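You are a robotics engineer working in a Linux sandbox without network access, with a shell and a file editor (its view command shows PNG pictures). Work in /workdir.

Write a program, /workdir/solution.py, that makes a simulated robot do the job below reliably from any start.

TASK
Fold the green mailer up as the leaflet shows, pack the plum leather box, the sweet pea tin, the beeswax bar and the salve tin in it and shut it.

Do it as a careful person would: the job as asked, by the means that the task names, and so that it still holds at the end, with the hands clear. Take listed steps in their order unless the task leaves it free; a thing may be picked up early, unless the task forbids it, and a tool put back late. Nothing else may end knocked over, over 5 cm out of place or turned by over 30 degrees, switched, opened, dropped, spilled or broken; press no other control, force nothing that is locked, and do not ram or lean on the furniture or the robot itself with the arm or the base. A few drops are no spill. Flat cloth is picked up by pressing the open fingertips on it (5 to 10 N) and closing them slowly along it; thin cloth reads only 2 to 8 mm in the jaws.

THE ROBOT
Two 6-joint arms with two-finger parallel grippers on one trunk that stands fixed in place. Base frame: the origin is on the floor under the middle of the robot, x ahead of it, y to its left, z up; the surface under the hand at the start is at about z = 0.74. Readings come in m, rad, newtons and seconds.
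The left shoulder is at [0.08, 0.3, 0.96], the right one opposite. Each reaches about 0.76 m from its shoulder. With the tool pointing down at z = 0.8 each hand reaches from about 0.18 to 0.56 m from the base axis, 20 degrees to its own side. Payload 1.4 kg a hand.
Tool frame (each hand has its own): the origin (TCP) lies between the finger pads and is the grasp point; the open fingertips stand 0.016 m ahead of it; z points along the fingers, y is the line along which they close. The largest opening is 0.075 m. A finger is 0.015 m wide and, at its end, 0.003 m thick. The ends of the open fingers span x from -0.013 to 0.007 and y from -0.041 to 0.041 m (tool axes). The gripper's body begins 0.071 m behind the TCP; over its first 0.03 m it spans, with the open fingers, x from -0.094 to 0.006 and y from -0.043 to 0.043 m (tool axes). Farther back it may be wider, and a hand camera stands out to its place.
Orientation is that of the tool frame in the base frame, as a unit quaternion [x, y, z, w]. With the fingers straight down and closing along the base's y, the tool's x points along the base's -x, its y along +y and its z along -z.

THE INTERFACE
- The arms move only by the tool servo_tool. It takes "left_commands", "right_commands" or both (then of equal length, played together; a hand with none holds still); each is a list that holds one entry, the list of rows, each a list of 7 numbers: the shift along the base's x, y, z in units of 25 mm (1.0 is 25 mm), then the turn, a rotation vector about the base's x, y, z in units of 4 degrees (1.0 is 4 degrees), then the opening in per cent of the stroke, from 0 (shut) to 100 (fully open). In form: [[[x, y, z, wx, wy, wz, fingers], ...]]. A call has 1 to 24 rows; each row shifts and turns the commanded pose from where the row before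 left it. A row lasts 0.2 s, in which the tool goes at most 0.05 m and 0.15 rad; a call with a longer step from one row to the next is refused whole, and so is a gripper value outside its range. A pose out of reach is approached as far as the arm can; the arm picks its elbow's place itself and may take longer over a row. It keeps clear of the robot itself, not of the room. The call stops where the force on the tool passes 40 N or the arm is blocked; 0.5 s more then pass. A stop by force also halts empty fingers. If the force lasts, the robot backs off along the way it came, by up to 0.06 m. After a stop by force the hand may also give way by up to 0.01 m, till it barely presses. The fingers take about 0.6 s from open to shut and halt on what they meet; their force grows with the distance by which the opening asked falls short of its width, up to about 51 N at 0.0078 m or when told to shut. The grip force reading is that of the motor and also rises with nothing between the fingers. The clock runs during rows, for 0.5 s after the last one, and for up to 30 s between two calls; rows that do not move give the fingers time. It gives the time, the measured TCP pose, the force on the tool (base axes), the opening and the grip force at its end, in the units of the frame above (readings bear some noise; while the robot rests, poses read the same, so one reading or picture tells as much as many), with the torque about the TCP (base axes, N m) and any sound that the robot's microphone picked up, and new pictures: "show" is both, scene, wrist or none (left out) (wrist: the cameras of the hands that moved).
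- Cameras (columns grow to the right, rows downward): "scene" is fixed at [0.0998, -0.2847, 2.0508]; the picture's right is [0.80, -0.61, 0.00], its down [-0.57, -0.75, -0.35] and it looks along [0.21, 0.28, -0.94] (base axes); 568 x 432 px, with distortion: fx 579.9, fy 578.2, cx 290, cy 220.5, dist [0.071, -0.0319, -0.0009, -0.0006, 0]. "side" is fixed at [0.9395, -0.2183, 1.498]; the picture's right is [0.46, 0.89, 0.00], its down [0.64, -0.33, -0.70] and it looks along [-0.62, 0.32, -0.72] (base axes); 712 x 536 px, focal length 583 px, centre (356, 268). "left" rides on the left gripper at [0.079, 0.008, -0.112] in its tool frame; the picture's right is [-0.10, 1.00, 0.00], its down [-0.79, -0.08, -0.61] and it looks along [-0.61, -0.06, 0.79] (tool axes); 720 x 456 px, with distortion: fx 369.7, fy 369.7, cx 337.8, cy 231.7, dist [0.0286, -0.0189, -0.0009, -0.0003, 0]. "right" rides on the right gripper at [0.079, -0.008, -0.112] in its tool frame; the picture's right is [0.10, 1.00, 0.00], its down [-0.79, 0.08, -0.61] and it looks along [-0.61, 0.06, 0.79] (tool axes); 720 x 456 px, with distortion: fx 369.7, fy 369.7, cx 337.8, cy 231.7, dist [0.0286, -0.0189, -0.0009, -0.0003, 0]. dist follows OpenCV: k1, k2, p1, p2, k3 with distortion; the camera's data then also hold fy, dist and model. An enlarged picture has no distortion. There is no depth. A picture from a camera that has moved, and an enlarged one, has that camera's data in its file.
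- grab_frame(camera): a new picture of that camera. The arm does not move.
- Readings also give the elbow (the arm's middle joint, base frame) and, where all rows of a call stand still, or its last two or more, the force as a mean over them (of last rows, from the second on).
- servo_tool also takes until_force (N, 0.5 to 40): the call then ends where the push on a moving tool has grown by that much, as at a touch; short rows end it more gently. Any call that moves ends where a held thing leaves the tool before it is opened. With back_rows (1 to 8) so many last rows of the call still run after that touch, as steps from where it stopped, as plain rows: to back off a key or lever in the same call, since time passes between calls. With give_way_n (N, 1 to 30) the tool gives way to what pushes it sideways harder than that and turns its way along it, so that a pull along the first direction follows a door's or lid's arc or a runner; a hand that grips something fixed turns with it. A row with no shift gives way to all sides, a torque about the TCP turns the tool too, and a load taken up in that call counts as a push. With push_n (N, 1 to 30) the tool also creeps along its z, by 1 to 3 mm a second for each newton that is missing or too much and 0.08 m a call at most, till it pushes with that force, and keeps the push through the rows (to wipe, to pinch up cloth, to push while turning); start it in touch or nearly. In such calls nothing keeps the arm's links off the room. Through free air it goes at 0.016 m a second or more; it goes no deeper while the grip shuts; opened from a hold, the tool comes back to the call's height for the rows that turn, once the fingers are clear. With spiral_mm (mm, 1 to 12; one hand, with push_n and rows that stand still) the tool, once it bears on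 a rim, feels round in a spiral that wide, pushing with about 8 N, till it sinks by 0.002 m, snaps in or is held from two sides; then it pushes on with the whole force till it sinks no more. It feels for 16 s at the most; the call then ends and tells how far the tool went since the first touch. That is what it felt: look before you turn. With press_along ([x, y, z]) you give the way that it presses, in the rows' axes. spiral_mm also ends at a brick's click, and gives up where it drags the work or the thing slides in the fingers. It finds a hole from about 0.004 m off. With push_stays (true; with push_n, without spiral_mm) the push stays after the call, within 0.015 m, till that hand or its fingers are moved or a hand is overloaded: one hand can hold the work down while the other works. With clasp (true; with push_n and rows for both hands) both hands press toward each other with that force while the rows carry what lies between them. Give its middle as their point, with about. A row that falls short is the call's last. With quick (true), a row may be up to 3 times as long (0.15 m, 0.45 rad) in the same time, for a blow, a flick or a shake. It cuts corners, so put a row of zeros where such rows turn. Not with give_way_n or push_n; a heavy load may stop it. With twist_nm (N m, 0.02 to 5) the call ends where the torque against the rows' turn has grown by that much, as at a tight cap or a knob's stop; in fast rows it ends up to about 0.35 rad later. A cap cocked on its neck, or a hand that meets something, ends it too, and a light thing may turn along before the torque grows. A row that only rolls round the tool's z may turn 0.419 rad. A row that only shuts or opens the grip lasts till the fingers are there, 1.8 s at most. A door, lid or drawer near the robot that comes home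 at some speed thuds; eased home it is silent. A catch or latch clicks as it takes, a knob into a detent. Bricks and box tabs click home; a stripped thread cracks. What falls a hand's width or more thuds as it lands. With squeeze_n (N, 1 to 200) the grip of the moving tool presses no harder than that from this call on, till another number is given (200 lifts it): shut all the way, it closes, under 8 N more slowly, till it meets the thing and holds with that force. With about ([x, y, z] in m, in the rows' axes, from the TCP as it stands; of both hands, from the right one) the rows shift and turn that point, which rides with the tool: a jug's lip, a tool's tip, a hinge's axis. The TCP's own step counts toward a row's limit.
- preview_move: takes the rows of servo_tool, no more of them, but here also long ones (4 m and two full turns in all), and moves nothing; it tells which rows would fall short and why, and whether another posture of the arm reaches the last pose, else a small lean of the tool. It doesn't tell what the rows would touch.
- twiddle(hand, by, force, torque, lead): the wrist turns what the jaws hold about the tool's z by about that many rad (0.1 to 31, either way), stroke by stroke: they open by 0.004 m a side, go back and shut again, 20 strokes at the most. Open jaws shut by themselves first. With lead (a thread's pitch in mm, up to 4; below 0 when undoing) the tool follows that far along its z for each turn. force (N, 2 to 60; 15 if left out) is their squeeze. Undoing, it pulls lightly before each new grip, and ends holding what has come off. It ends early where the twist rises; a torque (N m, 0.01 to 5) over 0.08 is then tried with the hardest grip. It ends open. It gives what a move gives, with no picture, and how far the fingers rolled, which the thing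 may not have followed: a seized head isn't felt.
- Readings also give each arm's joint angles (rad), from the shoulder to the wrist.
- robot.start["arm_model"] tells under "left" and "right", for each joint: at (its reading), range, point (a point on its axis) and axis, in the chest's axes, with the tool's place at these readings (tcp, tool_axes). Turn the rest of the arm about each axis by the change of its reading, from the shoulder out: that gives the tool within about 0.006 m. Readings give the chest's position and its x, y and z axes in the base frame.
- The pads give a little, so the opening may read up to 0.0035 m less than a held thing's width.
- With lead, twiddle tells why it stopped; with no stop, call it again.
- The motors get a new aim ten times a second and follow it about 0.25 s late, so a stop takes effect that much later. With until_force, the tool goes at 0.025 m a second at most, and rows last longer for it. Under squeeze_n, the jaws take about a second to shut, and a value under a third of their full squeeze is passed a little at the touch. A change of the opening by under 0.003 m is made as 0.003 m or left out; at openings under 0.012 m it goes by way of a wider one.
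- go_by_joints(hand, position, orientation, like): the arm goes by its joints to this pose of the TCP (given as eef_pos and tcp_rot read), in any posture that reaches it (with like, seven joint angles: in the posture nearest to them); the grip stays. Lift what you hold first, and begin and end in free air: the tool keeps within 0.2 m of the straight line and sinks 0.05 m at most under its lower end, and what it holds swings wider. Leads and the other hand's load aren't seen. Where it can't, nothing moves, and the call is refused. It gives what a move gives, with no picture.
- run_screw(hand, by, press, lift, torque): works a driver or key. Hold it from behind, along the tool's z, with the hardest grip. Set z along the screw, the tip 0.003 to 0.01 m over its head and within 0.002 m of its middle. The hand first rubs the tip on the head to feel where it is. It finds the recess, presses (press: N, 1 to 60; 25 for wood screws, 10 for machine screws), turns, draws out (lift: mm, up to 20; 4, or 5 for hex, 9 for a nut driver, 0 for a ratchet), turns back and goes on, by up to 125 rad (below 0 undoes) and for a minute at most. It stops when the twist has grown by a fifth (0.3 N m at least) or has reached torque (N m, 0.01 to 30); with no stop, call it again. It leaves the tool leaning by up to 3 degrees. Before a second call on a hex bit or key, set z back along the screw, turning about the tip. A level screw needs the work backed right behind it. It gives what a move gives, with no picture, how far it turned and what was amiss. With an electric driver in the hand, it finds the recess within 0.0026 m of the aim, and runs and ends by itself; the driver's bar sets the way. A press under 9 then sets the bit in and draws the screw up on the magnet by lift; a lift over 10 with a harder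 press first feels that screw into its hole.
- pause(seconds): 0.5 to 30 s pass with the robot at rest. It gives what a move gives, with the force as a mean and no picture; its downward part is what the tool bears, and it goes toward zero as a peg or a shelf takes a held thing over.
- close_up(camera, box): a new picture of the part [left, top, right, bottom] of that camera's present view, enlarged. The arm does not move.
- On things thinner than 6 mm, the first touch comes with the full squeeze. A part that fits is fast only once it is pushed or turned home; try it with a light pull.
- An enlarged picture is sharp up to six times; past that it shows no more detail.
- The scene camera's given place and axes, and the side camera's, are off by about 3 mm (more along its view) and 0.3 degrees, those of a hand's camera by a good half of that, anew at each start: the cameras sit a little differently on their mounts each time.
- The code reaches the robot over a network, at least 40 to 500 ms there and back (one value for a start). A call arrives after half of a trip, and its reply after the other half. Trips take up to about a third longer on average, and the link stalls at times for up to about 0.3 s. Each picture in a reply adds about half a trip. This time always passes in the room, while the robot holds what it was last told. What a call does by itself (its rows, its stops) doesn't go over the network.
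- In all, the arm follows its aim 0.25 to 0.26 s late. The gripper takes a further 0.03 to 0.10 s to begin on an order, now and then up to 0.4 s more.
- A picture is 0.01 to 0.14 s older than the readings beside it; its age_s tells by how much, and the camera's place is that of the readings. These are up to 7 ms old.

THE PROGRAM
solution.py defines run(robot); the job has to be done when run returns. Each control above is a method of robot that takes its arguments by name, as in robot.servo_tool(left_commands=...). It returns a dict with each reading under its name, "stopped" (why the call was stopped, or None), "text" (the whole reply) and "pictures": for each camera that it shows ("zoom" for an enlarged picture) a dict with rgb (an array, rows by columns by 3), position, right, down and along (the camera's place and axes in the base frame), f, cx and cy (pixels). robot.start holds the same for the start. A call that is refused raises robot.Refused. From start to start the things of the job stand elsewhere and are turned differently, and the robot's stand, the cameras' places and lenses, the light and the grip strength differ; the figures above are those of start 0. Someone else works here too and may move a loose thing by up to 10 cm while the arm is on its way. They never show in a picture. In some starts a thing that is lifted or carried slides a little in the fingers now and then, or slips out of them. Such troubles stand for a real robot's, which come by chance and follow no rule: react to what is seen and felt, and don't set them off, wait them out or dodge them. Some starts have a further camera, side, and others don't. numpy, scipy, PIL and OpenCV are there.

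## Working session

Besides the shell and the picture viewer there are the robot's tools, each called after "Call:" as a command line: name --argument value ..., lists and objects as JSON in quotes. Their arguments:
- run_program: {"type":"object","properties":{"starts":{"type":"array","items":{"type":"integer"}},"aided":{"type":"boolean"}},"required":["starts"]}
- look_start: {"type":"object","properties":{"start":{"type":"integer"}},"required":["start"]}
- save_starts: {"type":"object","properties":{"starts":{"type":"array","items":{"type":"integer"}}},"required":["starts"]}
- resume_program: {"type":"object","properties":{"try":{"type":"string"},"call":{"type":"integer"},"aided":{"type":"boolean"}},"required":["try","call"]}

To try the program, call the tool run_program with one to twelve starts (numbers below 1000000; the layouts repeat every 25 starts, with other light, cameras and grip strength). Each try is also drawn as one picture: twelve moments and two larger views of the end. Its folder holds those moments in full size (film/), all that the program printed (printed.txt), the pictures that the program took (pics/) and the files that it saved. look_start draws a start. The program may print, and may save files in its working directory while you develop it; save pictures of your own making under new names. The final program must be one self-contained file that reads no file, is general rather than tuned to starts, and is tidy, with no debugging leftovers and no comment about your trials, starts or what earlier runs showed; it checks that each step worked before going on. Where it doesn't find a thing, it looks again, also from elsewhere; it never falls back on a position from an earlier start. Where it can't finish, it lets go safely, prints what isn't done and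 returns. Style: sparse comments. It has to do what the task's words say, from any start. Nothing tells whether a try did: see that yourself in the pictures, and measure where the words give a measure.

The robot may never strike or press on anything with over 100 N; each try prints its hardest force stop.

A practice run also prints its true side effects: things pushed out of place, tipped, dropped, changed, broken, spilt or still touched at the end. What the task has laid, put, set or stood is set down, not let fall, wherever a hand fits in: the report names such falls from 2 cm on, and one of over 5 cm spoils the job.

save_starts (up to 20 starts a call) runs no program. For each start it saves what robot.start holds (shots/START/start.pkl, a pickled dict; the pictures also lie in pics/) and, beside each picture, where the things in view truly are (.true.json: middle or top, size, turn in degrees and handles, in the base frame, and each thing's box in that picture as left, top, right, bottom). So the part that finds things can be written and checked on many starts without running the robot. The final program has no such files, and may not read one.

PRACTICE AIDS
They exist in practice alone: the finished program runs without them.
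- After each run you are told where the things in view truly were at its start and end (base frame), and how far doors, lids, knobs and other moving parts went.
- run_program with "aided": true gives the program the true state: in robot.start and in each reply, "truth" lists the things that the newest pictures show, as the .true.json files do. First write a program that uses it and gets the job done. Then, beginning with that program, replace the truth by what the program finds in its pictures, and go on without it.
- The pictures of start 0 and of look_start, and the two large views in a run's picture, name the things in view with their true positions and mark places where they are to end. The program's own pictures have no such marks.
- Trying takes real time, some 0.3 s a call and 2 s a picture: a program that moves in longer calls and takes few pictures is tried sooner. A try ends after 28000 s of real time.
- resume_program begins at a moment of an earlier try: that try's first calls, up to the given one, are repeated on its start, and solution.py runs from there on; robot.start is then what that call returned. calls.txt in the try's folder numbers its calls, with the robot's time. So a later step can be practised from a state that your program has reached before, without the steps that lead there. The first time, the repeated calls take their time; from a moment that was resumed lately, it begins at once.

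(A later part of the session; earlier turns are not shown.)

```bash
cd /workdir; cat src/h_lid.py src/i_pack.py; cat flow.py exp.py dry.py
```

```text
# Shutting: angles of the lid and the tuck, the tool's lean toward the robot, the push away from the robot.
SHUT = ((12, 68, -5, 0), (28, 68, -8, 0), (42, 68, -6, 0.5), (48, 80, 0, 2.5), (50, 96, 12, 4.2), (51, 108, 19, 5), (52, 115, 22, 5.3), (68, 113, 30, 4.8))
PRESS = ((72, 14), (81, 8), (90, 4))
LID_END = 0.2635


class Lid(Work):
    """The strokes that fold the tuck and the wings and shut the lid."""

    def plan_tuck(self, hand, angle, lid):
        s, now = SIDE[hand], self.belief.angles
        states = [{'tuck': a, 'lid': np.interp(a, (max(40, now['tuck']), angle), (now['lid'], lid))} for a in steps(now['tuck'], angle, 13)]
        frames = np.array([self.belief.poses(state)['tuck'] for state in states])
        options, strokes = list(product(range(20, 86, 5), (1, -1), (24, 34), (45, 66))), []
        for slant, sign, along, across in options:
            z = -np.cos(rad(slant)) * EX - s * np.sin(rad(slant)) * EY
            path = frames @ by_tip(facing(z, sign * np.cross(EZ, z)), LID_END * EX + mm(along, s * across, 1.4))
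            strokes.append([shifted(path[0], -0.06 * path[0][:3, 2]), *path[[0, *range(len(path))]]])
        stations = [Station(self.room(hand), 0.044), Station(self.room(hand, None, ['tuck']), 0.044)]
        stations += [Station(self.room(hand, state, ['tuck']), 0.004) for state in states]
        best, worst = choose(hand, np.array(strokes), stations, [((slant - 50) / 20) ** 2 for slant, *_ in options])
        log('   tuck', hand, round(worst), options[best])
        if worst < TIGHT:
            entry, _, *path = strokes[best]
            plan = Plan(worst, hand, Aim(entry, 0.044), [Aim(T, 0) for T in path])
            plan.states = states
            return plan

    def fold_tuck(self, plan):
        """Pinch the tuck and turn it."""
        hand, (grip, *arc) = plan.hand, self.begin(plan)
        self.move({hand: [Aim(shifted(grip.T, -0.045 * grip.T[:3, 2]), rows=2), Aim(grip.T)]}, 0.015)
        self.move({hand: [Aim(grip.T, 0.015), Aim(grip.T, 0, rows=3)]}, rest=1, squeeze_n=40)
        self.move({hand: arc}, 0.012, 0.11, rest=1)
        self.report()
        self.creased({'tuck': plan.states[-1]['tuck'] - 5})
        back = [aim for aim, state in zip(arc, plan.states[1:]) if state['tuck'] > self.belief.angles['tuck'] - 7][::-1]
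        T = back[-1].T
        self.move({hand: back + [Aim(T, 0.03, rows=4), Aim(shifted(T, -0.06 * T[:3, 2]))]}, 0.018, 0.13, squeeze_n=200)

    def plan_wing(self, hand):
        """One open finger swings the wing round, while the other passes behind the lid."""
        s, wing, now, gap = SIDE[hand], f'{hand} wing', self.belief.angles, 0.066
        angles = steps(min(now[wing], 90) - 1, 135, 14)
        states = [{wing: a, 'lid': now['lid'] + 8 * np.cos(rad(a)) * min((a - angles[0]) / 20, 1)} for a in angles]
        frames = [self.belief.poses(state)[wing] for state in states]
        points = [apply(frame, mm(192, s * 140, -3 * np.clip(np.cos(rad(a)) * 2, 0, 1))) for a, frame in zip(angles, frames)]
        points.insert(0, points[0] - 0.018 * frames[0][:3, 2])
        lid, options, strokes = self.belief.poses()['lid'][:3, :3], list(product(range(20, 61, 8), (0, -12, 12, 24))), []
        for slant, swing in options:
            R = lid @ rot(EX, s * rad(swing)) @ facing(-np.sin(rad(slant)) * EX - s * np.cos(rad(slant)) * EY, EX)
            strokes.append([by_tip(R, point, TIP + (0.005, np.sign(R[:, 1] @ lid[:, 2]) * gap / 2, 0)) for point in points])
        pushes = [1.15 * crease(wing, a, angles[0]) / 0.044 * frame[:3, 2] for a, frame in zip(angles, frames)]
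        stations = [Station(self.room(hand), gap)] + [Station(self.room(hand, state, [wing]), gap, push) for state, push in zip(states, pushes)]
        best, worst = choose(hand, np.array(strokes), stations, [((slant - 36) / 10) ** 2 + (swing / 8) ** 2 for slant, swing in options])
        log('   wing', hand, round(worst), options[best])
        if worst < TIGHT:
            entry, *path = strokes[best]
            return Plan(worst, hand, Aim(entry, gap), [Aim(T, gap, push) for T, push in zip(path, pushes)])

    def fold_wing(self, plan):
        """Swing a wing round and squeeze it flat against the lid."""
        hand, path = plan.hand, self.begin(plan)
        self.move({hand: path[:1]}, 0.01)
        if STEPWISE:
            for aim in path[1:]:
                self.move({hand: [aim]}, 0.007)
                self.report()
        else:
            self.move({hand: path[1:]}, 0.007)
            self.report()
        T = path[-1].T
        self.move({hand: [Aim(T, 0.03, path[-1].push, 3), Aim(T, 0.016, rows=2)]}, rest=2, squeeze_n=200)
        self.report()
        self.move({hand: [Aim(T, plan.entry.gap, rows=3), Aim(shifted(T, 0.06 * SIDE[hand] * self.belief.M[:3, 1]))]}, 0.018)
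        self.creased({f'{hand} wing': 158})

    def plan_backstop(self, hand):
        """The shut fingers set on the table with their straight edge along the back wall."""
        s, gap, options = SIDE[hand], 0.006, list(product((45, 50, 55, 60), (30, 40, 50, 60), (1, 4)))
        poses = self.belief.M @ np.array([by_tip(rot(EZ, -s * rad(swing)) @ rot(EX, -s * rad(lean)) @ DOWN, mm(74, s * y, 4.7)) for lean, y, swing in options])
        strokes = np.stack([pose(p=self.belief.M[:3, :3] @ mm(22, s * 10, 25)) @ poses, poses], 1)
        stations = [Station(self.room(hand, alone=True), gap), Station(self.space(None, ['back', 'lid', 'floor', f'{hand} back ear', *SIDES[hand]]), gap, -CLAMP * EZ)]
        best, worst = choose(hand, strokes, stations, [((y - 30) / 10) ** 2 + swing / 2 for _, y, swing in options])
        log('   backstop', hand, round(worst), options[best])
        if worst < TIGHT:
            return Plan(worst, hand, Aim(strokes[best, 0], gap), [Aim(poses[best], gap)])

    def backstop(self, plan):
        hand, (aim,) = plan.hand, self.begin(plan)
        out = self.belief.M[:3, 0]
        self.move({hand: [Aim(shifted(aim.T, 0.008 * (out + EZ)))]}, 0.012)
        self.settle([hand], 0.003)
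        self.touch({hand: [Aim(shifted(aim.T, 0.003 * EZ)), Aim(aim.T, push=-2 * EZ, rows=2), Aim(aim.T, push=-CLAMP * EZ)]})
        self.hold(hand, 0.025 * (out + EZ))

    def shutting(self, slope):
        """Moments of shutting: fold angles, the point between the fingertips, the jaws' line and opening, the push.

        While the lid is high, the tool leans toward the robot by up to this slope more."""
        now, moments = self.belief.angles, []
        fallen = now['back'] - 90
        keys = [key for key in SHUT if key[0] > min(now['lid'] + fallen + 5, 47)]
        for lid, tuck, lean, force in [(now['lid'] + fallen, now['tuck'], keys[0][2], 0), *keys]:
            state, high = {'lid': lid - fallen, 'tuck': tuck}, np.interp(lid, (0, 44), (1, 0))
            frames, across = panel_poses(np.eye(4), {**now, **state}), rot(EY, -rad(lean + high * slope)) @ EX
            tip, normal = apply(frames['tuck'], (LID_END + 0.037) * EX), frames['lid'][:3, 2]
            gap = min(max((frames['lid'][:3, 3] - tip) @ normal / (across @ normal), 0.03) + 0.04 * high, 0.073)
            moments.append((state, tip + gap / 2 * across, across, gap, (force, 0, -1.6)))
        state, middle, across, gap, _ = moments[0]
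        moments.insert(0, (state, middle + mm(-10, 0, 36), across, gap, (0, 0, 0)))
        for lid, lean in PRESS:
            state, across = {'lid': lid - fallen, 'tuck': 166 - 0.85 * lid}, rot(EY, -rad(lean)) @ EX
            tip = apply(panel_poses(np.eye(4), {**now, **state})['lid'], (LID_END - 0.04) * EX)
            moments.append((state, tip - 0.035 * across, across, 0.07, (0, 0, -2.5)))
        return moments

    def plan_shut(self, hand, slope):
        """One finger leads the lid down while the other bends the tuck in behind the front wall."""
        M, s, moments = self.belief.M, SIDE[hand], self.shutting(slope)
        options, strokes = list(product((-50, -35, -20, 0), (0, 10, 20, 30), (0, 10, 20), (1, -1))), []
        for y, first, last, sign in options:
            rolls = np.interp([state['lid'] for state, *_ in moments], (0, 50), (first, last))
            strokes.append([M @ by_tip(rot(across, -s * rad(roll)) @ facing(np.cross(EY, across), sign * EY), middle + mm(0, s * y, 0),
                                       TIP + (0.006 * s * sign * min(roll / 8, 1), 0, 0)) for (_, middle, across, _, _), roll in zip(moments, rolls)])
        stations = [Station(self.room(hand, state, alone=True), gap, M[:3, :3] @ push) for state, _, _, gap, push in moments]
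        wish = [((y + 50) / 10) ** 2 + (first / 15) ** 2 + (last / 8) ** 2 + (slope / 15) ** 2 for y, first, last, _ in options]
        best, worst = choose(hand, np.array(strokes), stations, wish)
        log('   shut', hand, slope, round(worst), options[best], [round(1000 * station.gap) for station in stations])
        if worst < TIGHT:
            entry, *path = (Aim(T, station.gap, station.push) for T, station in zip(strokes[best], stations))
            return Plan(worst + wish[best], hand, entry, path)

    def shut(self, plan):
        hand, path = plan.hand, self.begin(plan)
        *lower, bent, inside = path[:-len(PRESS)]
        self.move({hand: [Aim(shifted(path[0].T, 0.012 * EZ), path[0].gap)]}, 0.012)
        self.move({hand: lower[:-2]}, 0.008, 0.06)
        self.report()
        lead = np.zeros(3)
        for aim in (*lower[-2:], bent, inside):
            self.move({hand: [Aim(shifted(aim.T, lead), aim.gap, aim.push)]}, 0.006, 0.05)
            lead = np.clip(lead + 0.9 * (aim.T - self.arms[hand].T)[:3, 3], -0.02, 0.02)
            log('      lead', (lead @ self.belief.M[:3, :3] * 1000).round(1))
            self.report()
        self.move({hand: path[-len(PRESS):]}, 0.008, 0.06)
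        self.report()
        T = path[-1].T
        self.move({hand: [Aim(T, push=-12 * EZ, rows=4)]}, rest=2)
        self.report()
        self.move({hand: [Aim(T, push=-2 * EZ, rows=2), Aim(shifted(T, 0.02 * EZ), rows=4)]}, 0.012)
        self.report()
        self.move({hand: [Aim(shifted(T, 0.09 * EZ))]}, 0.012)


LATTICE = np.array(list(product(steps(-1, 1, 0.7), (-1, 0, 1), (-1, 1))))
LEANS = np.arange(0, 56, 5)
GRASPS = np.array([by_tip(rot(EY, -a) @ DOWN, mm(0, 0, -5 + 7 * np.cos(a) + 6 * np.sin(a)), mm(0, 0, 9)) for a in rad(LEANS)])
CARRY = 12


class Packer(Lid):
    """Picking the items up and setting them down."""

    def plan_carry(self, hand, name, targets, turns, swings=(0,)):
        """The best grasp with which an item gets to one of the targets: pairs of a pose, y along the jaws, and its drawback."""
        item, space = ITEMS[name], self.room(hand, None, [name], True)
        width = max(map(item.width, turns))

        def costs(gap, *poses):
            return sum(space.cost(hand, T.reshape(-1, 4, 4), min(gap, STROKE)).reshape(T.shape[:2]) for T in poses)

        options = list(product(turns, swings))
        picks = np.array([self.things[name][0] @ pose(rot(EZ, rad(turn + swing))) @ GRASPS for turn, swing in options])
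        taking = costs(width + 0.022, picks, picks @ pose(p=-0.06 * EZ), pose(p=0.05 * EZ) @ picks) + [[(swing / 5) ** 2] for _, swing in options]
        places = np.array([T @ GRASPS for T, _ in targets])
        above = pose(p=0.095 * EZ - 0.03 * places[..., :3, 2] * (1, 1, 0)) @ places
        setting = costs(width + 0.008, places, above) + [[dislike] for _, dislike in targets]
        total = taking[:, None] + setting + (LEANS / 30) ** 2 + np.abs(solve_joints(hand, picks)[:, None] - solve_joints(hand, above)).max(-1)
        i, j, lean = np.unravel_index(total.argmin(), total.shape)
        log('   carry', hand, name, round(total.min()), options[i], LEANS[lean], round(taking[i, lean]), round(setting[j, lean]), j)
        if total.min() < TIGHT:
            turn, swing = options[i]
            plan = Plan(total.min(), hand, Aim(picks[i, lean] @ pose(p=-0.06 * EZ), min(item.width(turn) + 0.024, STROKE)), [above[j, lean], places[j, lean]])
            plan.pick, plan.grasp = (pose(rot(EZ, rad(turn + a))) @ GRASPS[lean] for a in (swing, 0))
            plan.width = item.width(turn)
            return plan

    def plan_pack(self, hand, name):
        item, targets = ITEMS[name], []
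        half = np.array([item.width(item.turns[0] + 90), item.width(item.turns[0]), 2 * item.half[2]]) / 2
        for swing, pitch, tilt in product((0, -7, 7), (0, -9, 9), (0, 5, 10) if abs(item.place[1]) > 0.03 else (0,)):
            R = rot(EX, np.sign(item.place[1]) * rad(tilt)) @ rot(EY, rad(pitch)) @ rot(EZ, rad(swing))
            targets.append((self.belief.M @ pose(R, item.place + (CARD + np.abs(R[2]) @ half) * EZ), (swing / 3) ** 2 + (pitch / 3) ** 2 + (tilt / 6) ** 2))
        return self.plan_carry(hand, name, targets, item.turns, (0,) if item.round else (0, -8, 8))

    def plan_fetch(self, hand, name):
        """A way to bring an item that lies awkwardly to a free spot beside the box."""
        item, space, targets = ITEMS[name], self.space(None, [name]), []
        for x, y in product(mm(-40, 10, 60), mm(200, 250, 300)):
            spot = apply(self.home, (x, SIDE[hand] * y, item.half[2]))
            if space.room(np.array([spot + 0.06 * EZ]), 0.1)[0] > 0.068:
                dislike = (np.linalg.norm(spot[:2] - (0.4, 0.27 * SIDE[hand])) / 0.04) ** 2
                targets += [(pose(rot(EZ, rad(turn)), spot), dislike) for turn in (-50, 50)]
        turns = item.turns if item.round else [turn for turn in range(0, 360, 90) if item.width(turn) < 0.065]
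        return targets and self.plan_carry(hand, name, targets, turns, (0,) if item.round else (0, -9, 9, -18, 18))

    def carry(self, plan, name):
        hand, arm, item, before = plan.hand, self.arms[plan.hand], ITEMS[name], self.belief.M
        self.arrange({OTHER[hand]: PARKED[OTHER[hand]], hand: plan.entry})
        self.grab(hand)
        self.true_things()
        T = self.things[name][0] @ plan.pick
        self.move({hand: [Aim(T @ pose(p=-0.028 * EZ))]}, 0.012)
        self.settle([hand], 0.003)
        self.move({hand: [Aim(T)]}, 0.008)
        self.move({hand: [Aim(T, 0)]}, rest=1, squeeze_n=CARRY)
        del self.things[name]
        self.move({hand: [Aim(shifted(T, 0.01 * EZ), rows=2), Aim(shifted(T, 0.05 * EZ))]}, 0.015, carrying=True)
        self.cargo[hand] = apply(inv(plan.grasp), LATTICE * item.half)
        self.arrange({hand: Aim(plan.path[0], 0)})
        del self.cargo[hand]
        self.look([hand])
        above, place = (self.belief.M @ inv(before) @ T for T in plan.path)
        self.move({hand: [Aim(between(above, place, 0.1), rows=2), Aim(between(above, place, 0.72))]}, 0.012, carrying=True)
        self.settle([hand], 0.0025)
        self.move({hand: [Aim(shifted(place, 0.004 * EZ)), Aim(place, push=-1.5 * EZ, rows=2)]}, 0.006)
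        self.move({hand: [Aim(place, plan.width + 0.008, rows=3), Aim(place, rows=1), Aim(between(above, place, 0.7), rows=3), Aim(above)]}, 0.018, squeeze_n=200)
        T = place @ inv(plan.grasp)
        self.things[name] = pose(rot(EZ, heading(T)), T[:3, 3]), item.half
def after(x,fold,*others):
    x.belief.loosen('place',[.002,.002,.015])
    for o in others: x.belief.loosen(o,rad(4))
    x.look(folds=[fold] if fold else [])
def pry_ear(x,wall,hands=HANDS):
    for k in range(3):
        p=best_plan([x.plan_pry(h,wall) for h in hands],'ear',0); ear=f'{p.hand} {wall} ear'
        x.pry(p); x.creased({ear:40}); after(x,ear)
        if x.belief.angles[ear]>9: break
    x.checkpoint(wall+'pry')
    return p.hand
def s_back(x):
    h=pry_ear(x,'back')
    p=best_plan((x.plan_hoist(h,'back',a) for a in (65,55,45)),'ear',25)
    arc=x.hoist(p)
    x.move({h:[Aim(a.T,0,-EZ/2) for a in arc[::-1][:len(arc)//2+1]]},.015,.11); x.let_go()
    x.creased({'back':55}); after(x,'back',h+' back ear'); x.checkpoint('backhoist')
def plan_back(x,h):
    s=SIDE[h]; A=[*steps(x.belief.angles['back']-1,118,12),124,128,131,140,150]; S=[{'back':a} for a in A]
    return x.plan_push(h,('back',h+' wing','lid','tuck'),[mm(np.interp(a,(85,118,124,131),(200,180,160,121)),s*np.interp(a,(50,90,131),(112,102,70)),0) for a in A],S,(OTHER[h]+' outer',OTHER[h]+' inner'),16)
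def s_push(x):
    x.push(best_plan((plan_back(x,h) for h in HANDS),'lid',40))
    after(x,'back','lid','left back ear','right back ear'); x.checkpoint('back')
def s_front(x):
    x.belief.set('left front ear',rad(15),.01); x.belief.set('right front ear',rad(15),.01)
    for a in (55,48,41):
        P=[p for p in (x.plan_hoist(h,'front',a) for h in HANDS) if p and p.cost<30]
        if P: break
    x.belief.set('left front ear',0,.01); x.belief.set('right front ear',0,.01)
    h=pry_ear(x,'front',[p.hand for p in P])
    p=best_plan((x.plan_hoist(h,'front',b) for b in (a,a-7,a-14)),'ear',40)
    x.hoist(p); x.belief.set('front',rad(a-4),rad(6)); after(x,'front',h+' front ear'); x.checkpoint('fronthoist')
    x.grip_front(best_plan([x.plan_grip(OTHER[h])],'front')); x.belief.loosen('place',[.006,.006,.03]); after(x,None,h+' front ear'); x.checkpoint('grip')
def s_ears(x):
    h=OTHER[x.holding]
    for wall in ('front','back'):
        e=f'{h} {wall} ear'; S=[{e:a} for a in steps(x.belief.angles[e]-1,158,15)]
        x.push(best_plan([x.plan_push(h,(e,),mm(-104 if wall=='front' else 93,SIDE[h]*150,0),S)],e))
        after(x,e,wall); x.checkpoint(SHORT(e))
def s_flap(x):
    global STEPWISE
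    h=OTHER[x.holding]
    for k,v in enumerate(((4.5,5),(6,8),(6,3))):
        STEPWISE=k>0 or x.stepwise
        x.pry(best_plan([x.plan_flap(h,*v)],'side')); x.creased({h+' outer':56}); after(x,h+' outer',h+' top',h+' inner')
        if x.belief.angles[h+' outer']>12: break
    STEPWISE=False; x.checkpoint(h+'flap')
def s_raise(x):
    h=OTHER[x.holding]
    if x.belief.angles['back']<83:
        S=[{'back':a} for a in steps(x.belief.angles['back']-3,95,8)]
        x.push(best_plan((x.plan_push(h,(h+' wing','lid'),mm(a,SIDE[h]*b,0),S) for a,b in ((200,104),(230,104),(175,104),(250,85))),'lid',25))
        after(x,'back','lid'); x.checkpoint('raise')
def s_bridge(x):
    x.bridge(best_plan([x.plan_bridge(OTHER[x.holding])],'ears')); after(x,None); x.checkpoint('bridge')
def s_side(x):
    global STEPWISE
    h=OTHER[x.holding]
    STEPWISE=x.stepwise
    x.roll_side(best_plan([x.plan_side(h)],'side')); STEPWISE=False
    after(x,None,'front','back'); x.checkpoint(h+'side')
def s_pack(x,names=None):
    x.let_go()
    for n in names or ITEMS:
        for k in range(2):
            x.true_things()
            H=sorted(HANDS,key=lambda h:-SIDE[h]*x.things[n][0][1,3])[:1]
            p=x.plan_pack(H[0],n)
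            x.carry(p or best_plan([x.plan_fetch(H[0],n)],n),n); x.look(); x.checkpoint(n.split()[0]+('' if p else 'fetch'))
            if n in x.true: t=x.true[n]; log('      item',n,(apply(inv(x.M),t['centre'])*1000).round(1),round(t['yaw']-deg(heading(x.M))),t.get('tilt'))
            if p: break
def s_tuck(x):
    h=OTHER[x.holding]
    x.fold_tuck(best_plan((x.plan_tuck(h,*v) for v in ((110,-13),(102,-15),(96,-20))),'tuck',15)); after(x,'tuck','lid'); x.checkpoint('tuck')
def s_wing(x):
    global STEPWISE
    h=OTHER[x.holding]
    for k in range(2):
        STEPWISE=x.stepwise or k>0
        x.fold_wing(best_plan([x.plan_wing(h)],'wing')); STEPWISE=False; after(x,h+' wing','lid'); x.checkpoint(h+'wing')
        if x.belief.angles[h+' wing']>76: break
def s_shut(x,hands=HANDS):
    x.let_go(); x.backstop(best_plan([x.plan_backstop(h) for h in hands],'back',0)); h=OTHER[x.holding]
    x.shut(best_plan([x.plan_shut(h,a) for a in (15,25,35)],'lid',0))
    x.belief.set('lid',rad(88),rad(15)); x.belief.set('tuck',rad(90),rad(5)); after(x,'lid'); x.checkpoint('shut')
def s_lid(x,h='left'):
    x.grip_side(h); s_tuck(x); s_wing(x); x.grip_side(OTHER[h]); s_wing(x); s_shut(x)
@guard
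def run(robot):
    x=X.restore(robot,'040_start22/ck_rightwing.pkl')
    s_shut(x); x.adopt(); x.arrange(PARKED); x.look(); x.checkpoint('end')
"""kinematic dry run of flow.py steps"""
import sys,glob,pickle,json,time,io
from util import load,truth,Image
for _f in sorted(glob.glob('/workdir/src/[a-w]_*.py')): exec(compile(open(_f).read(),_f,'exec'))
exec(compile(open('/workdir/src/x_base.py').read().replace("open('log.txt', 'w')","sys.stdout"),'x_base','exec'))
exec(compile(open('/workdir/flow.py').read(),'flow.py','exec'))
_d=open('/workdir/dev.py').read(); exec(_d[_d.index('def true_M'):])
VERB=[0]
def log(*a):
    if VERB[0]: print(*a)
class Fake:
    def __init__(s,st): s.start=pickle.load(open(f'/workdir/shots/{st}/start.pkl','rb'))
class Dry(X):
    def move(s,paths,step=.025,turn=.11,rest=0,**k):
        P={h:spread(s.arms[h].aim,p,step,turn) for h,p in paths.items()}
        s.t+=.2*(np.ceil(max(l for l,_ in P.values()))+rest+1)+.8
        for h,(l,at) in P.items():
            a=s.arms[h]; a.aim=at(1); a.path=s.belief.joints(h,a.aim.T); a.push=a.aim.push; a.q=a.wanted=a.path-slack(loads(h,a.path,a.push),a.way); a.sent=joint_frames(h,a.q)[0]; a.gap=a.aim.gap or (.06 if k.get('squeeze_n')==SQUEEZE else .003)
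    def look(s,cameras=None,folds=()):
        s.t+=.4; return {n:np.array([50.,50.]) for n in PANELS}
    def report(s): pass
    def grab(s,c): pass
    def settle(s,*a,**k): pass
    def checkpoint(s,n): log('CK',n,round(s.t)); s.done=n
def mk(st=None,P=None,**ang):
    w=Dry(Fake(16 if st is None else st)); M=true_M(st) if P is None else pose(rot(EZ,rad(P[2])),(P[0],P[1],.74))
    w.belief.set('place',(*M[:2,3],heading(M)),.001); w.done=''
    w.home=M
    if st is not None:
        M0=w.home=true_M(st)
        for n,t in truth(st).items():
            if n in ITEM_NAMES: w.things[n]=pose(rot(EZ,rad(t['yaw'])),t['centre']),np.array(t['size'])/2
    w.move({h:[PARKED[h]] for h in HANDS}); put(w,**ang); return w
def put(w,**ang):
    for k,v in ang.items(): w.belief.set(LONG.get(k,k),rad(v),.01)
def ck(f):
    w=Dry.restore(None,f); w.done=''; return w
def pic(w,views=((180,50),(-90,25),(-35,30)),hands=None,state=None,size=.7,text=''):
    H=hands or [(h,a.aim.T,a.aim.gap) for h,a in w.arms.items()]
    return [draw(w.belief.poses(state),H,w.M[:3,3]+.08*EZ,az=az+deg(heading(w.M)),el=el,size=size,boxes=list(w.things.values()),text=text) for az,el in views]
def attempt(w,*fs):
    try:
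        for f in fs: f(w)
        return 'ok'
    except Failure as e: return f'FAIL after {w.done}: {e}'
```

```bash
cd /workdir; grep -h LOOK runs/03[5-9]*/log.txt runs/04*/log.txt | awk '{print $2,$3}' | tr -d '[],' | awk '{printf "%d/%d=%.2f ", $2,$1,$2/($1+0.01)}'; echo; grep -h -i "click" runs/03[7-9]*/log.txt | cut -c1-250; echo; tail -22 runs/034*/log.txt | cut -c1-260; cat sub.py
```

```text
64/68=0.94 719/812=0.89 116/123=0.94 688/772=0.89 79/96=0.82 676/736=0.92 115/120=0.96 761/842=0.90 26/76=0.34 494/608=0.81 97/102=0.95 447/534=0.84 486/547=0.89 114/133=0.86 553/636=0.87 96/105=0.91 558/695=0.80 554/733=0.76 47/80=0.59 523/618=0.85 64/92=0.70 448/553=0.81 94/107=0.88 536/602=0.89 81/96=0.84 437/513=0.85 149/169=0.88 604/727=0.83 60/82=0.73 92/131=0.70 595/729=0.82 84/102=0.82 478/586=0.82 81/88=0.92 498/584=0.85 64/84=0.76 79/88=0.90 494/590=0.84 111/119=0.93 108/357=0.30 50/60=0.83 39/43=0.91 272/349=0.78 396/455=0.87 
247 448s l [18, 105, 32] e[2, 0, 1] F[-1, -1, 11] g10  ['heard: click, click']
333 578s r [7, -106, 16] e[3, 0, 1] F[-3, 0, 24] g9  ['heard: click, click']

   MID 166 323s dM [17.1, 8.2] 4.8  Lbe:-10? Lfe:1 Rbe:90(78) Rfe:90(82) Rinner:118(0) Router:90(14) Rtop:57(18) Rwing:1 back:83 front:88(90) lid:1?
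167 325s r [43, -96, 39] e[8, 8, 10] F[-2, 2, 22] g13  
   MID 168 325s dM [17.1, 8.2] 3.8  Lbe:-10? Lfe:1 Rbe:90(78) Rfe:90(82) Rinner:113(0) Router:90(14) Rtop:62(18) Rwing:1 back:83 front:88(90) lid:1?
169 327s r [43, -97, 36] e[7, 6, 7] F[1, 2, 27] g13  
   MID 170 327s dM [17.1, 8.2] 4.8  Lbe:-10? Lfe:1 Rbe:90(78) Rfe:90(82) Rinner:110(0) Router:90(14) Rtop:66(18) Rwing:1 back:83 front:88(90) lid:1?
171 330s r [42, -97, 36] e[7, 6, 7] F[0, 0, 28] g10  
   MID 172 330s dM [17.1, 8.2] 3.8  Lbe:-10? Lfe:1 Rbe:90(78) Rfe:90(82) Rinner:109(0) Router:90(14) Rtop:71(18) Rwing:1 back:84 front:88(90) lid:1?
173 333s r [43, -98, 35] e[7, 5, 6] F[0, 2, 27] g10  
   MID 174 333s dM [17.2, 7.2] 3.8  Lbe:-10? Lfe:1 Rbe:90(78) Rfe:90(82) Rinner:108(0) Router:90(14) Rtop:72(18) Rwing:1 back:84 front:88(90) lid:1?
175 336s r [40, -86, 34] e[5, 17, 6] F[1, 4, 4] g40  
   MID 176 336s dM [17.2, 7.2] 3.8  Lbe:-10? Lfe:1 Rbe:90(78) Rfe:90(82) Rinner:109(0) Router:90(14) Rtop:70(18) Rwing:1 back:84 front:88(90) lid:1?
      force right [ 2.1 -1.8 -5.7] ff [ 0.  0. -2.]
177 338s r [36, -95, 43] e[0, 9, 5] F[1, 3, -3] g40  
   MID 178 338s dM [16.2, 5.2] 2.8  Lbe:-10? Lfe:1 Rbe:89(78) Rfe:89(82) Rinner:93(0) Router:88(14) Rtop:53(18) Rwing:1 back:84 front:88(90) lid:1?
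179 342s r [34, -101, 41] e[-1, 3, 3] F[1, 2, 0] g8  
180 344s l [-52, 67, 48] e[15, 2, 7] F[0, 0, -8] g2  
181 345s l [-43, 54, 66] e[24, -10, 24] F[0, 2, -2] g26  
182 347s l [-34, 56, 111] e[32, -20, 26] F[0, 0, -3] g26  
183 349s r [34, -102, 44] e[-1, 2, 6] F[-2, 0, 15] g8  
   LOOK [706, 603] 187 349s dM [2.1, 1.3] 0.5  Lbe:-10? Lfe:1 Rbe:90(79) Rfe:90 Rinner:119(90) Router:90 Rtop:60(90) Rwing:1 back:84 front:88 lid:1
CHECKPOINT rightside 187 t=348.8 00:53:07 cpu 3
END 00:53:07 cpu 3
def sub(f,a,b,n=1):
    f='/workdir/'+f
    s=open(f).read(); assert s.count(a)>=1,(f,a); open(f,'w').write(s.replace(a,b) if n==0 else s.replace(a,b,n))
def cut(f,a,b,new):
    f='/workdir/'+f
    s=open(f).read(); i=s.index(a); j=s.index(b,i+1) if b else len(s); open(f,'w').write(s[:i]+new+s[j:])
```

```bash
cd /workdir; ls runs; cat runs/041*/log.txt | cut -c1-240 | tail -50
```

```text
003_start3
004_start2
005_start2
006_start2
007_start5
008_start2
009_start2
010_start2
011_start2
012_start2
013_start2
014_start2
015_start2
016_start2
017_start2
018_start2
019_start2
020_start2
020_start3
020_start5
020_start9
021_start16
021_start2
021_start3
022_start16
022_start2
022_start3
023_start16
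023_start3
023_start5
023_start8
024_start16
024_start5
025_start16
025_start5
026_start16
026_start2
026_start22
027_start16
027_start2
027_start22
028_start16
028_start2
028_start22
028_start5
029_start16
029_start2
029_start22
029_start5
030_start16
031_start2
031_start22
031_start5
032_start22
033_start22
034_start22
035_start22
036_start22
037_start22
038_start22
039_start22
040_start22
041_start22
488 912s l [-109, 316, 174] e[0, 0, 0] F[0, 0, -2] g40 r [95, -60, 29] e[-1, 0, -1] F[0, -1, 1] g5  
   LOOK [60, 50] 489 912s dM [0.4, -0.1] 0.1  Lbe:90 Lfe:90? Linner:90 Louter:90 Ltop:89 Lwing:97 Rbe:90 Rfe:90? Rinner:90 Router:90 Rtop:89 Rwing:97 back:89 front:90 lid:-1 tuck:51
490 914s r [82, -50, 14] e[1, 0, 2] F[6, -1, -4] g5  
491 917s r [75, -51, 7] e[1, -1, 2] F[-1, -4, 16] g4  
   shut left 15 405 (-35, 20, 0, -1) [70, 70, 60, 52, 53, 61, 53, 45, 48, 70, 70, 70]
   shut left 25 0 (-50, 30, 20, 1) [70, 70, 60, 50, 53, 61, 53, 45, 48, 70, 70, 70]
   shut left 35 0 (-50, 20, 20, 1) [70, 70, 60, 49, 53, 61, 53, 45, 48, 70, 70, 70]
492 923s l [69, -58, 270] e[-3, -3, -1] F[-6, 7, -4] g70  
   LOOK [43, 39] 493 923s dM [1.2, -0.8] 0.1  Lbe:90 Lfe:90? Linner:90 Louter:90? Ltop:89? Lwing:97? Rbe:90 Rfe:90 Rinner:90 Router:90 Rtop:89 Rwing:97 back:89 front:90 lid:-1 tuck:51
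494 926s l [79, -53, 242] e[-3, 2, -5] F[7, -7, 4] g70  
495 931s l [-39, -53, 123] e[-7, 2, -5] F[4, -5, 2] g62  
   MID 496 931s dM [0.2, -0.8] -0.9  Lbe:90 Lfe:90? Linner:90? Louter:90? Ltop:89? Lwing:96 Rbe:90? Rfe:90 Rinner:90 Router:90 Rtop:89 Rwing:96 back:91(89) front:90 lid:57(-1) tuck:68(51)
      force left [ 1.7  0.3 -0.3] ff [ 1.1  0.  -2.2]
497 934s l [-39, -53, 116] e[-8, 2, -5] F[0, -4, 3] g54  
      lead [ 6.1 -1.7  3.9]
   MID 499 934s dM [2.2, -0.8] 0.1  Lbe:90? Lfe:90? Linner:90? Louter:90? Ltop:89 Lwing:96 Rbe:90? Rfe:90 Rinner:90 Router:90 Rtop:89 Rwing:96 back:91(89) front:90 lid:61(-1) tuck:83(51)
      force left [ 4.2 -0.2 -2. ] ff [ 3.2  0.  -2.2]
500 937s l [-37, -54, 112] e[-17, 3, -8] F[-2, -4, 4] g46  
      lead [10.1 -3.3  6.9]
   MID 502 937s dM [2.2, -0.8] 0.1  Lbe:90? Lfe:90? Linner:90? Louter:90? Ltop:89 Lwing:96 Rbe:90? Rfe:90? Rinner:90 Router:90 Rtop:89 Rwing:96 back:90 front:90 lid:64(-1) tuck:98(51)
      force left [ 5.9 -0.3 -2.4] ff [ 3.2  0.  -2.2]
503 940s l [-31, -53, 114] e[-15, 6, -9] F[-11, 6, 2] g46  
      lead [10.2 -5.3  8.6]
   MID 505 940s dM [2.2, -0.8] 0.1  Lbe:90? Lfe:90? Linner:90? Louter:90? Ltop:89 Lwing:96 Rbe:90? Rfe:90 Rinner:90 Router:90 Rtop:89 Rwing:96 back:89 front:90 lid:62(-1) tuck:108(51)
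      force left [ 5.8 -0.7 -2.1] ff [ 3.2  0.  -2.2]
506 944s l [-35, -54, 84] e[-12, 7, -13] F[-1, -4, 2] g49  
      lead [10.2 -6.5 10. ]
   MID 508 944s dM [2.2, -0.8] 0.1  Lbe:90? Lfe:90? Linner:90? Louter:90? Ltop:89? Lwing:96 Rbe:90? Rfe:90 Rinner:90 Router:90 Rtop:89 Rwing:96 back:89 front:90 lid:78(-1) tuck:110(51)
      force left [ 4.6 -0.3 -1.2] ff [ 3.2  0.  -2.2]
509 948s l [-51, -49, 86] e[0, 6, -7] F[-4, 5, 1] g70  
   MID 510 948s dM [1.2, -0.8] 0.1  Lbe:90? Lfe:90? Linner:90? Louter:90? Ltop:89? Lwing:96 Rbe:90? Rfe:90 Rinner:90 Router:90 Rtop:89 Rwing:96 back:90 front:90 lid:76(-1) tuck:100(51)
      force left [-0.2 -0.8 -2. ] ff [ 0.   0.  -2.5]
511 950s l [-54, -49, 80] e[1, 6, -3] F[-4, 4, 3] g70  
   MID 512 950s dM [1.2, -0.8] 0.1  Lbe:90? Lfe:90? Linner:90? Louter:90? Ltop:89? Lwing:96 Rbe:90? Rfe:90 Rinner:90 Router:90 Rtop:89 Rwing:96 back:90 front:90 lid:81(-1) tuck:97(51)
      force left [-0.5 -1.2 -2.8] ff [ 0.   0.  -2.5]
513 952s l [-54, -50, 81] e[2, 5, 11] F[-6, 7, 8] g70  
   MID 514 952s dM [1.2, -0.8] 0.1  Lbe:90? Lfe:90? Linner:90? Louter:90? Ltop:89? Lwing:96 Rbe:90? Rfe:90 Rinner:90 Router:90 Rtop:89 Rwing:97 back:90 front:90 lid:81(-1) tuck:97(51)
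      force left [ 0.4 -2.4 -7.2] ff [ 0.   0.  -2.5]
515 955s l [-52, -52, 83] e[4, 4, 13] F[-4, 4, 17] g70  
   MID 516 955s dM [2.2, -0.8] 0.1  Lbe:90? Lfe:90? Linner:90? Louter:90? Ltop:89? Lwing:96 Rbe:90? Rfe:90 Rinner:90 Router:90 Rtop:89 Rwing:97 back:90 front:90 lid:82(-1) tuck:96(51)
517 958s l [-56, -54, 88] e[0, 2, -2] F[0, 0, -4] g70  
   MID 518 958s dM [1.2, -0.8] 0.1  Lbe:90? Lfe:90? Linner:90? Louter:90? Ltop:89? Lwing:96 Rbe:90? Rfe:90 Rinner:90 Router:90 Rtop:89 Rwing:97 back:90 front:90 lid:81(-1) tuck:97(51)
519 962s l [-55, -55, 158] e[1, 0, -2] F[-1, 0, -2] g70  
   LOOK [349, 272] 523 962s dM [-0.6, -0.1] 0.1  Lbe:90 Lfe:90? Linner:90? Louter:90? Ltop:89? Lwing:96 Rbe:90? Rfe:90 Rinner:90 Router:90 Rtop:89 Rwing:97 back:90 front:90 lid:81 tuck:97(90)
CHECKPOINT shut 523 t=961.5 05:45:50 cpu 8
524 969s r [99, -52, 26] e[0, -2, -3] F[-7, 2, 2] g5  
525 974s l [-109, 314, 174] e[-2, -1, 0] F[4, -1, 1] g40 r [-87, -286, 177] e[-1, -1, 3] F[4, -1, 0] g40  
   LOOK [455, 396] 529 974s dM [-1.0, 0.9] 0.0  Lbe:90? Lfe:90 Linner:90 Louter:90 Ltop:89 Lwing:96 Rbe:90? Rfe:90 Rinner:90 Router:90 Rtop:89 Rwing:96 back:90 front:90 lid:81 tuck:97
CHECKPOINT end 529 t=974.3 05:46:27 cpu 9
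END 05:46:27 cpu 9
```

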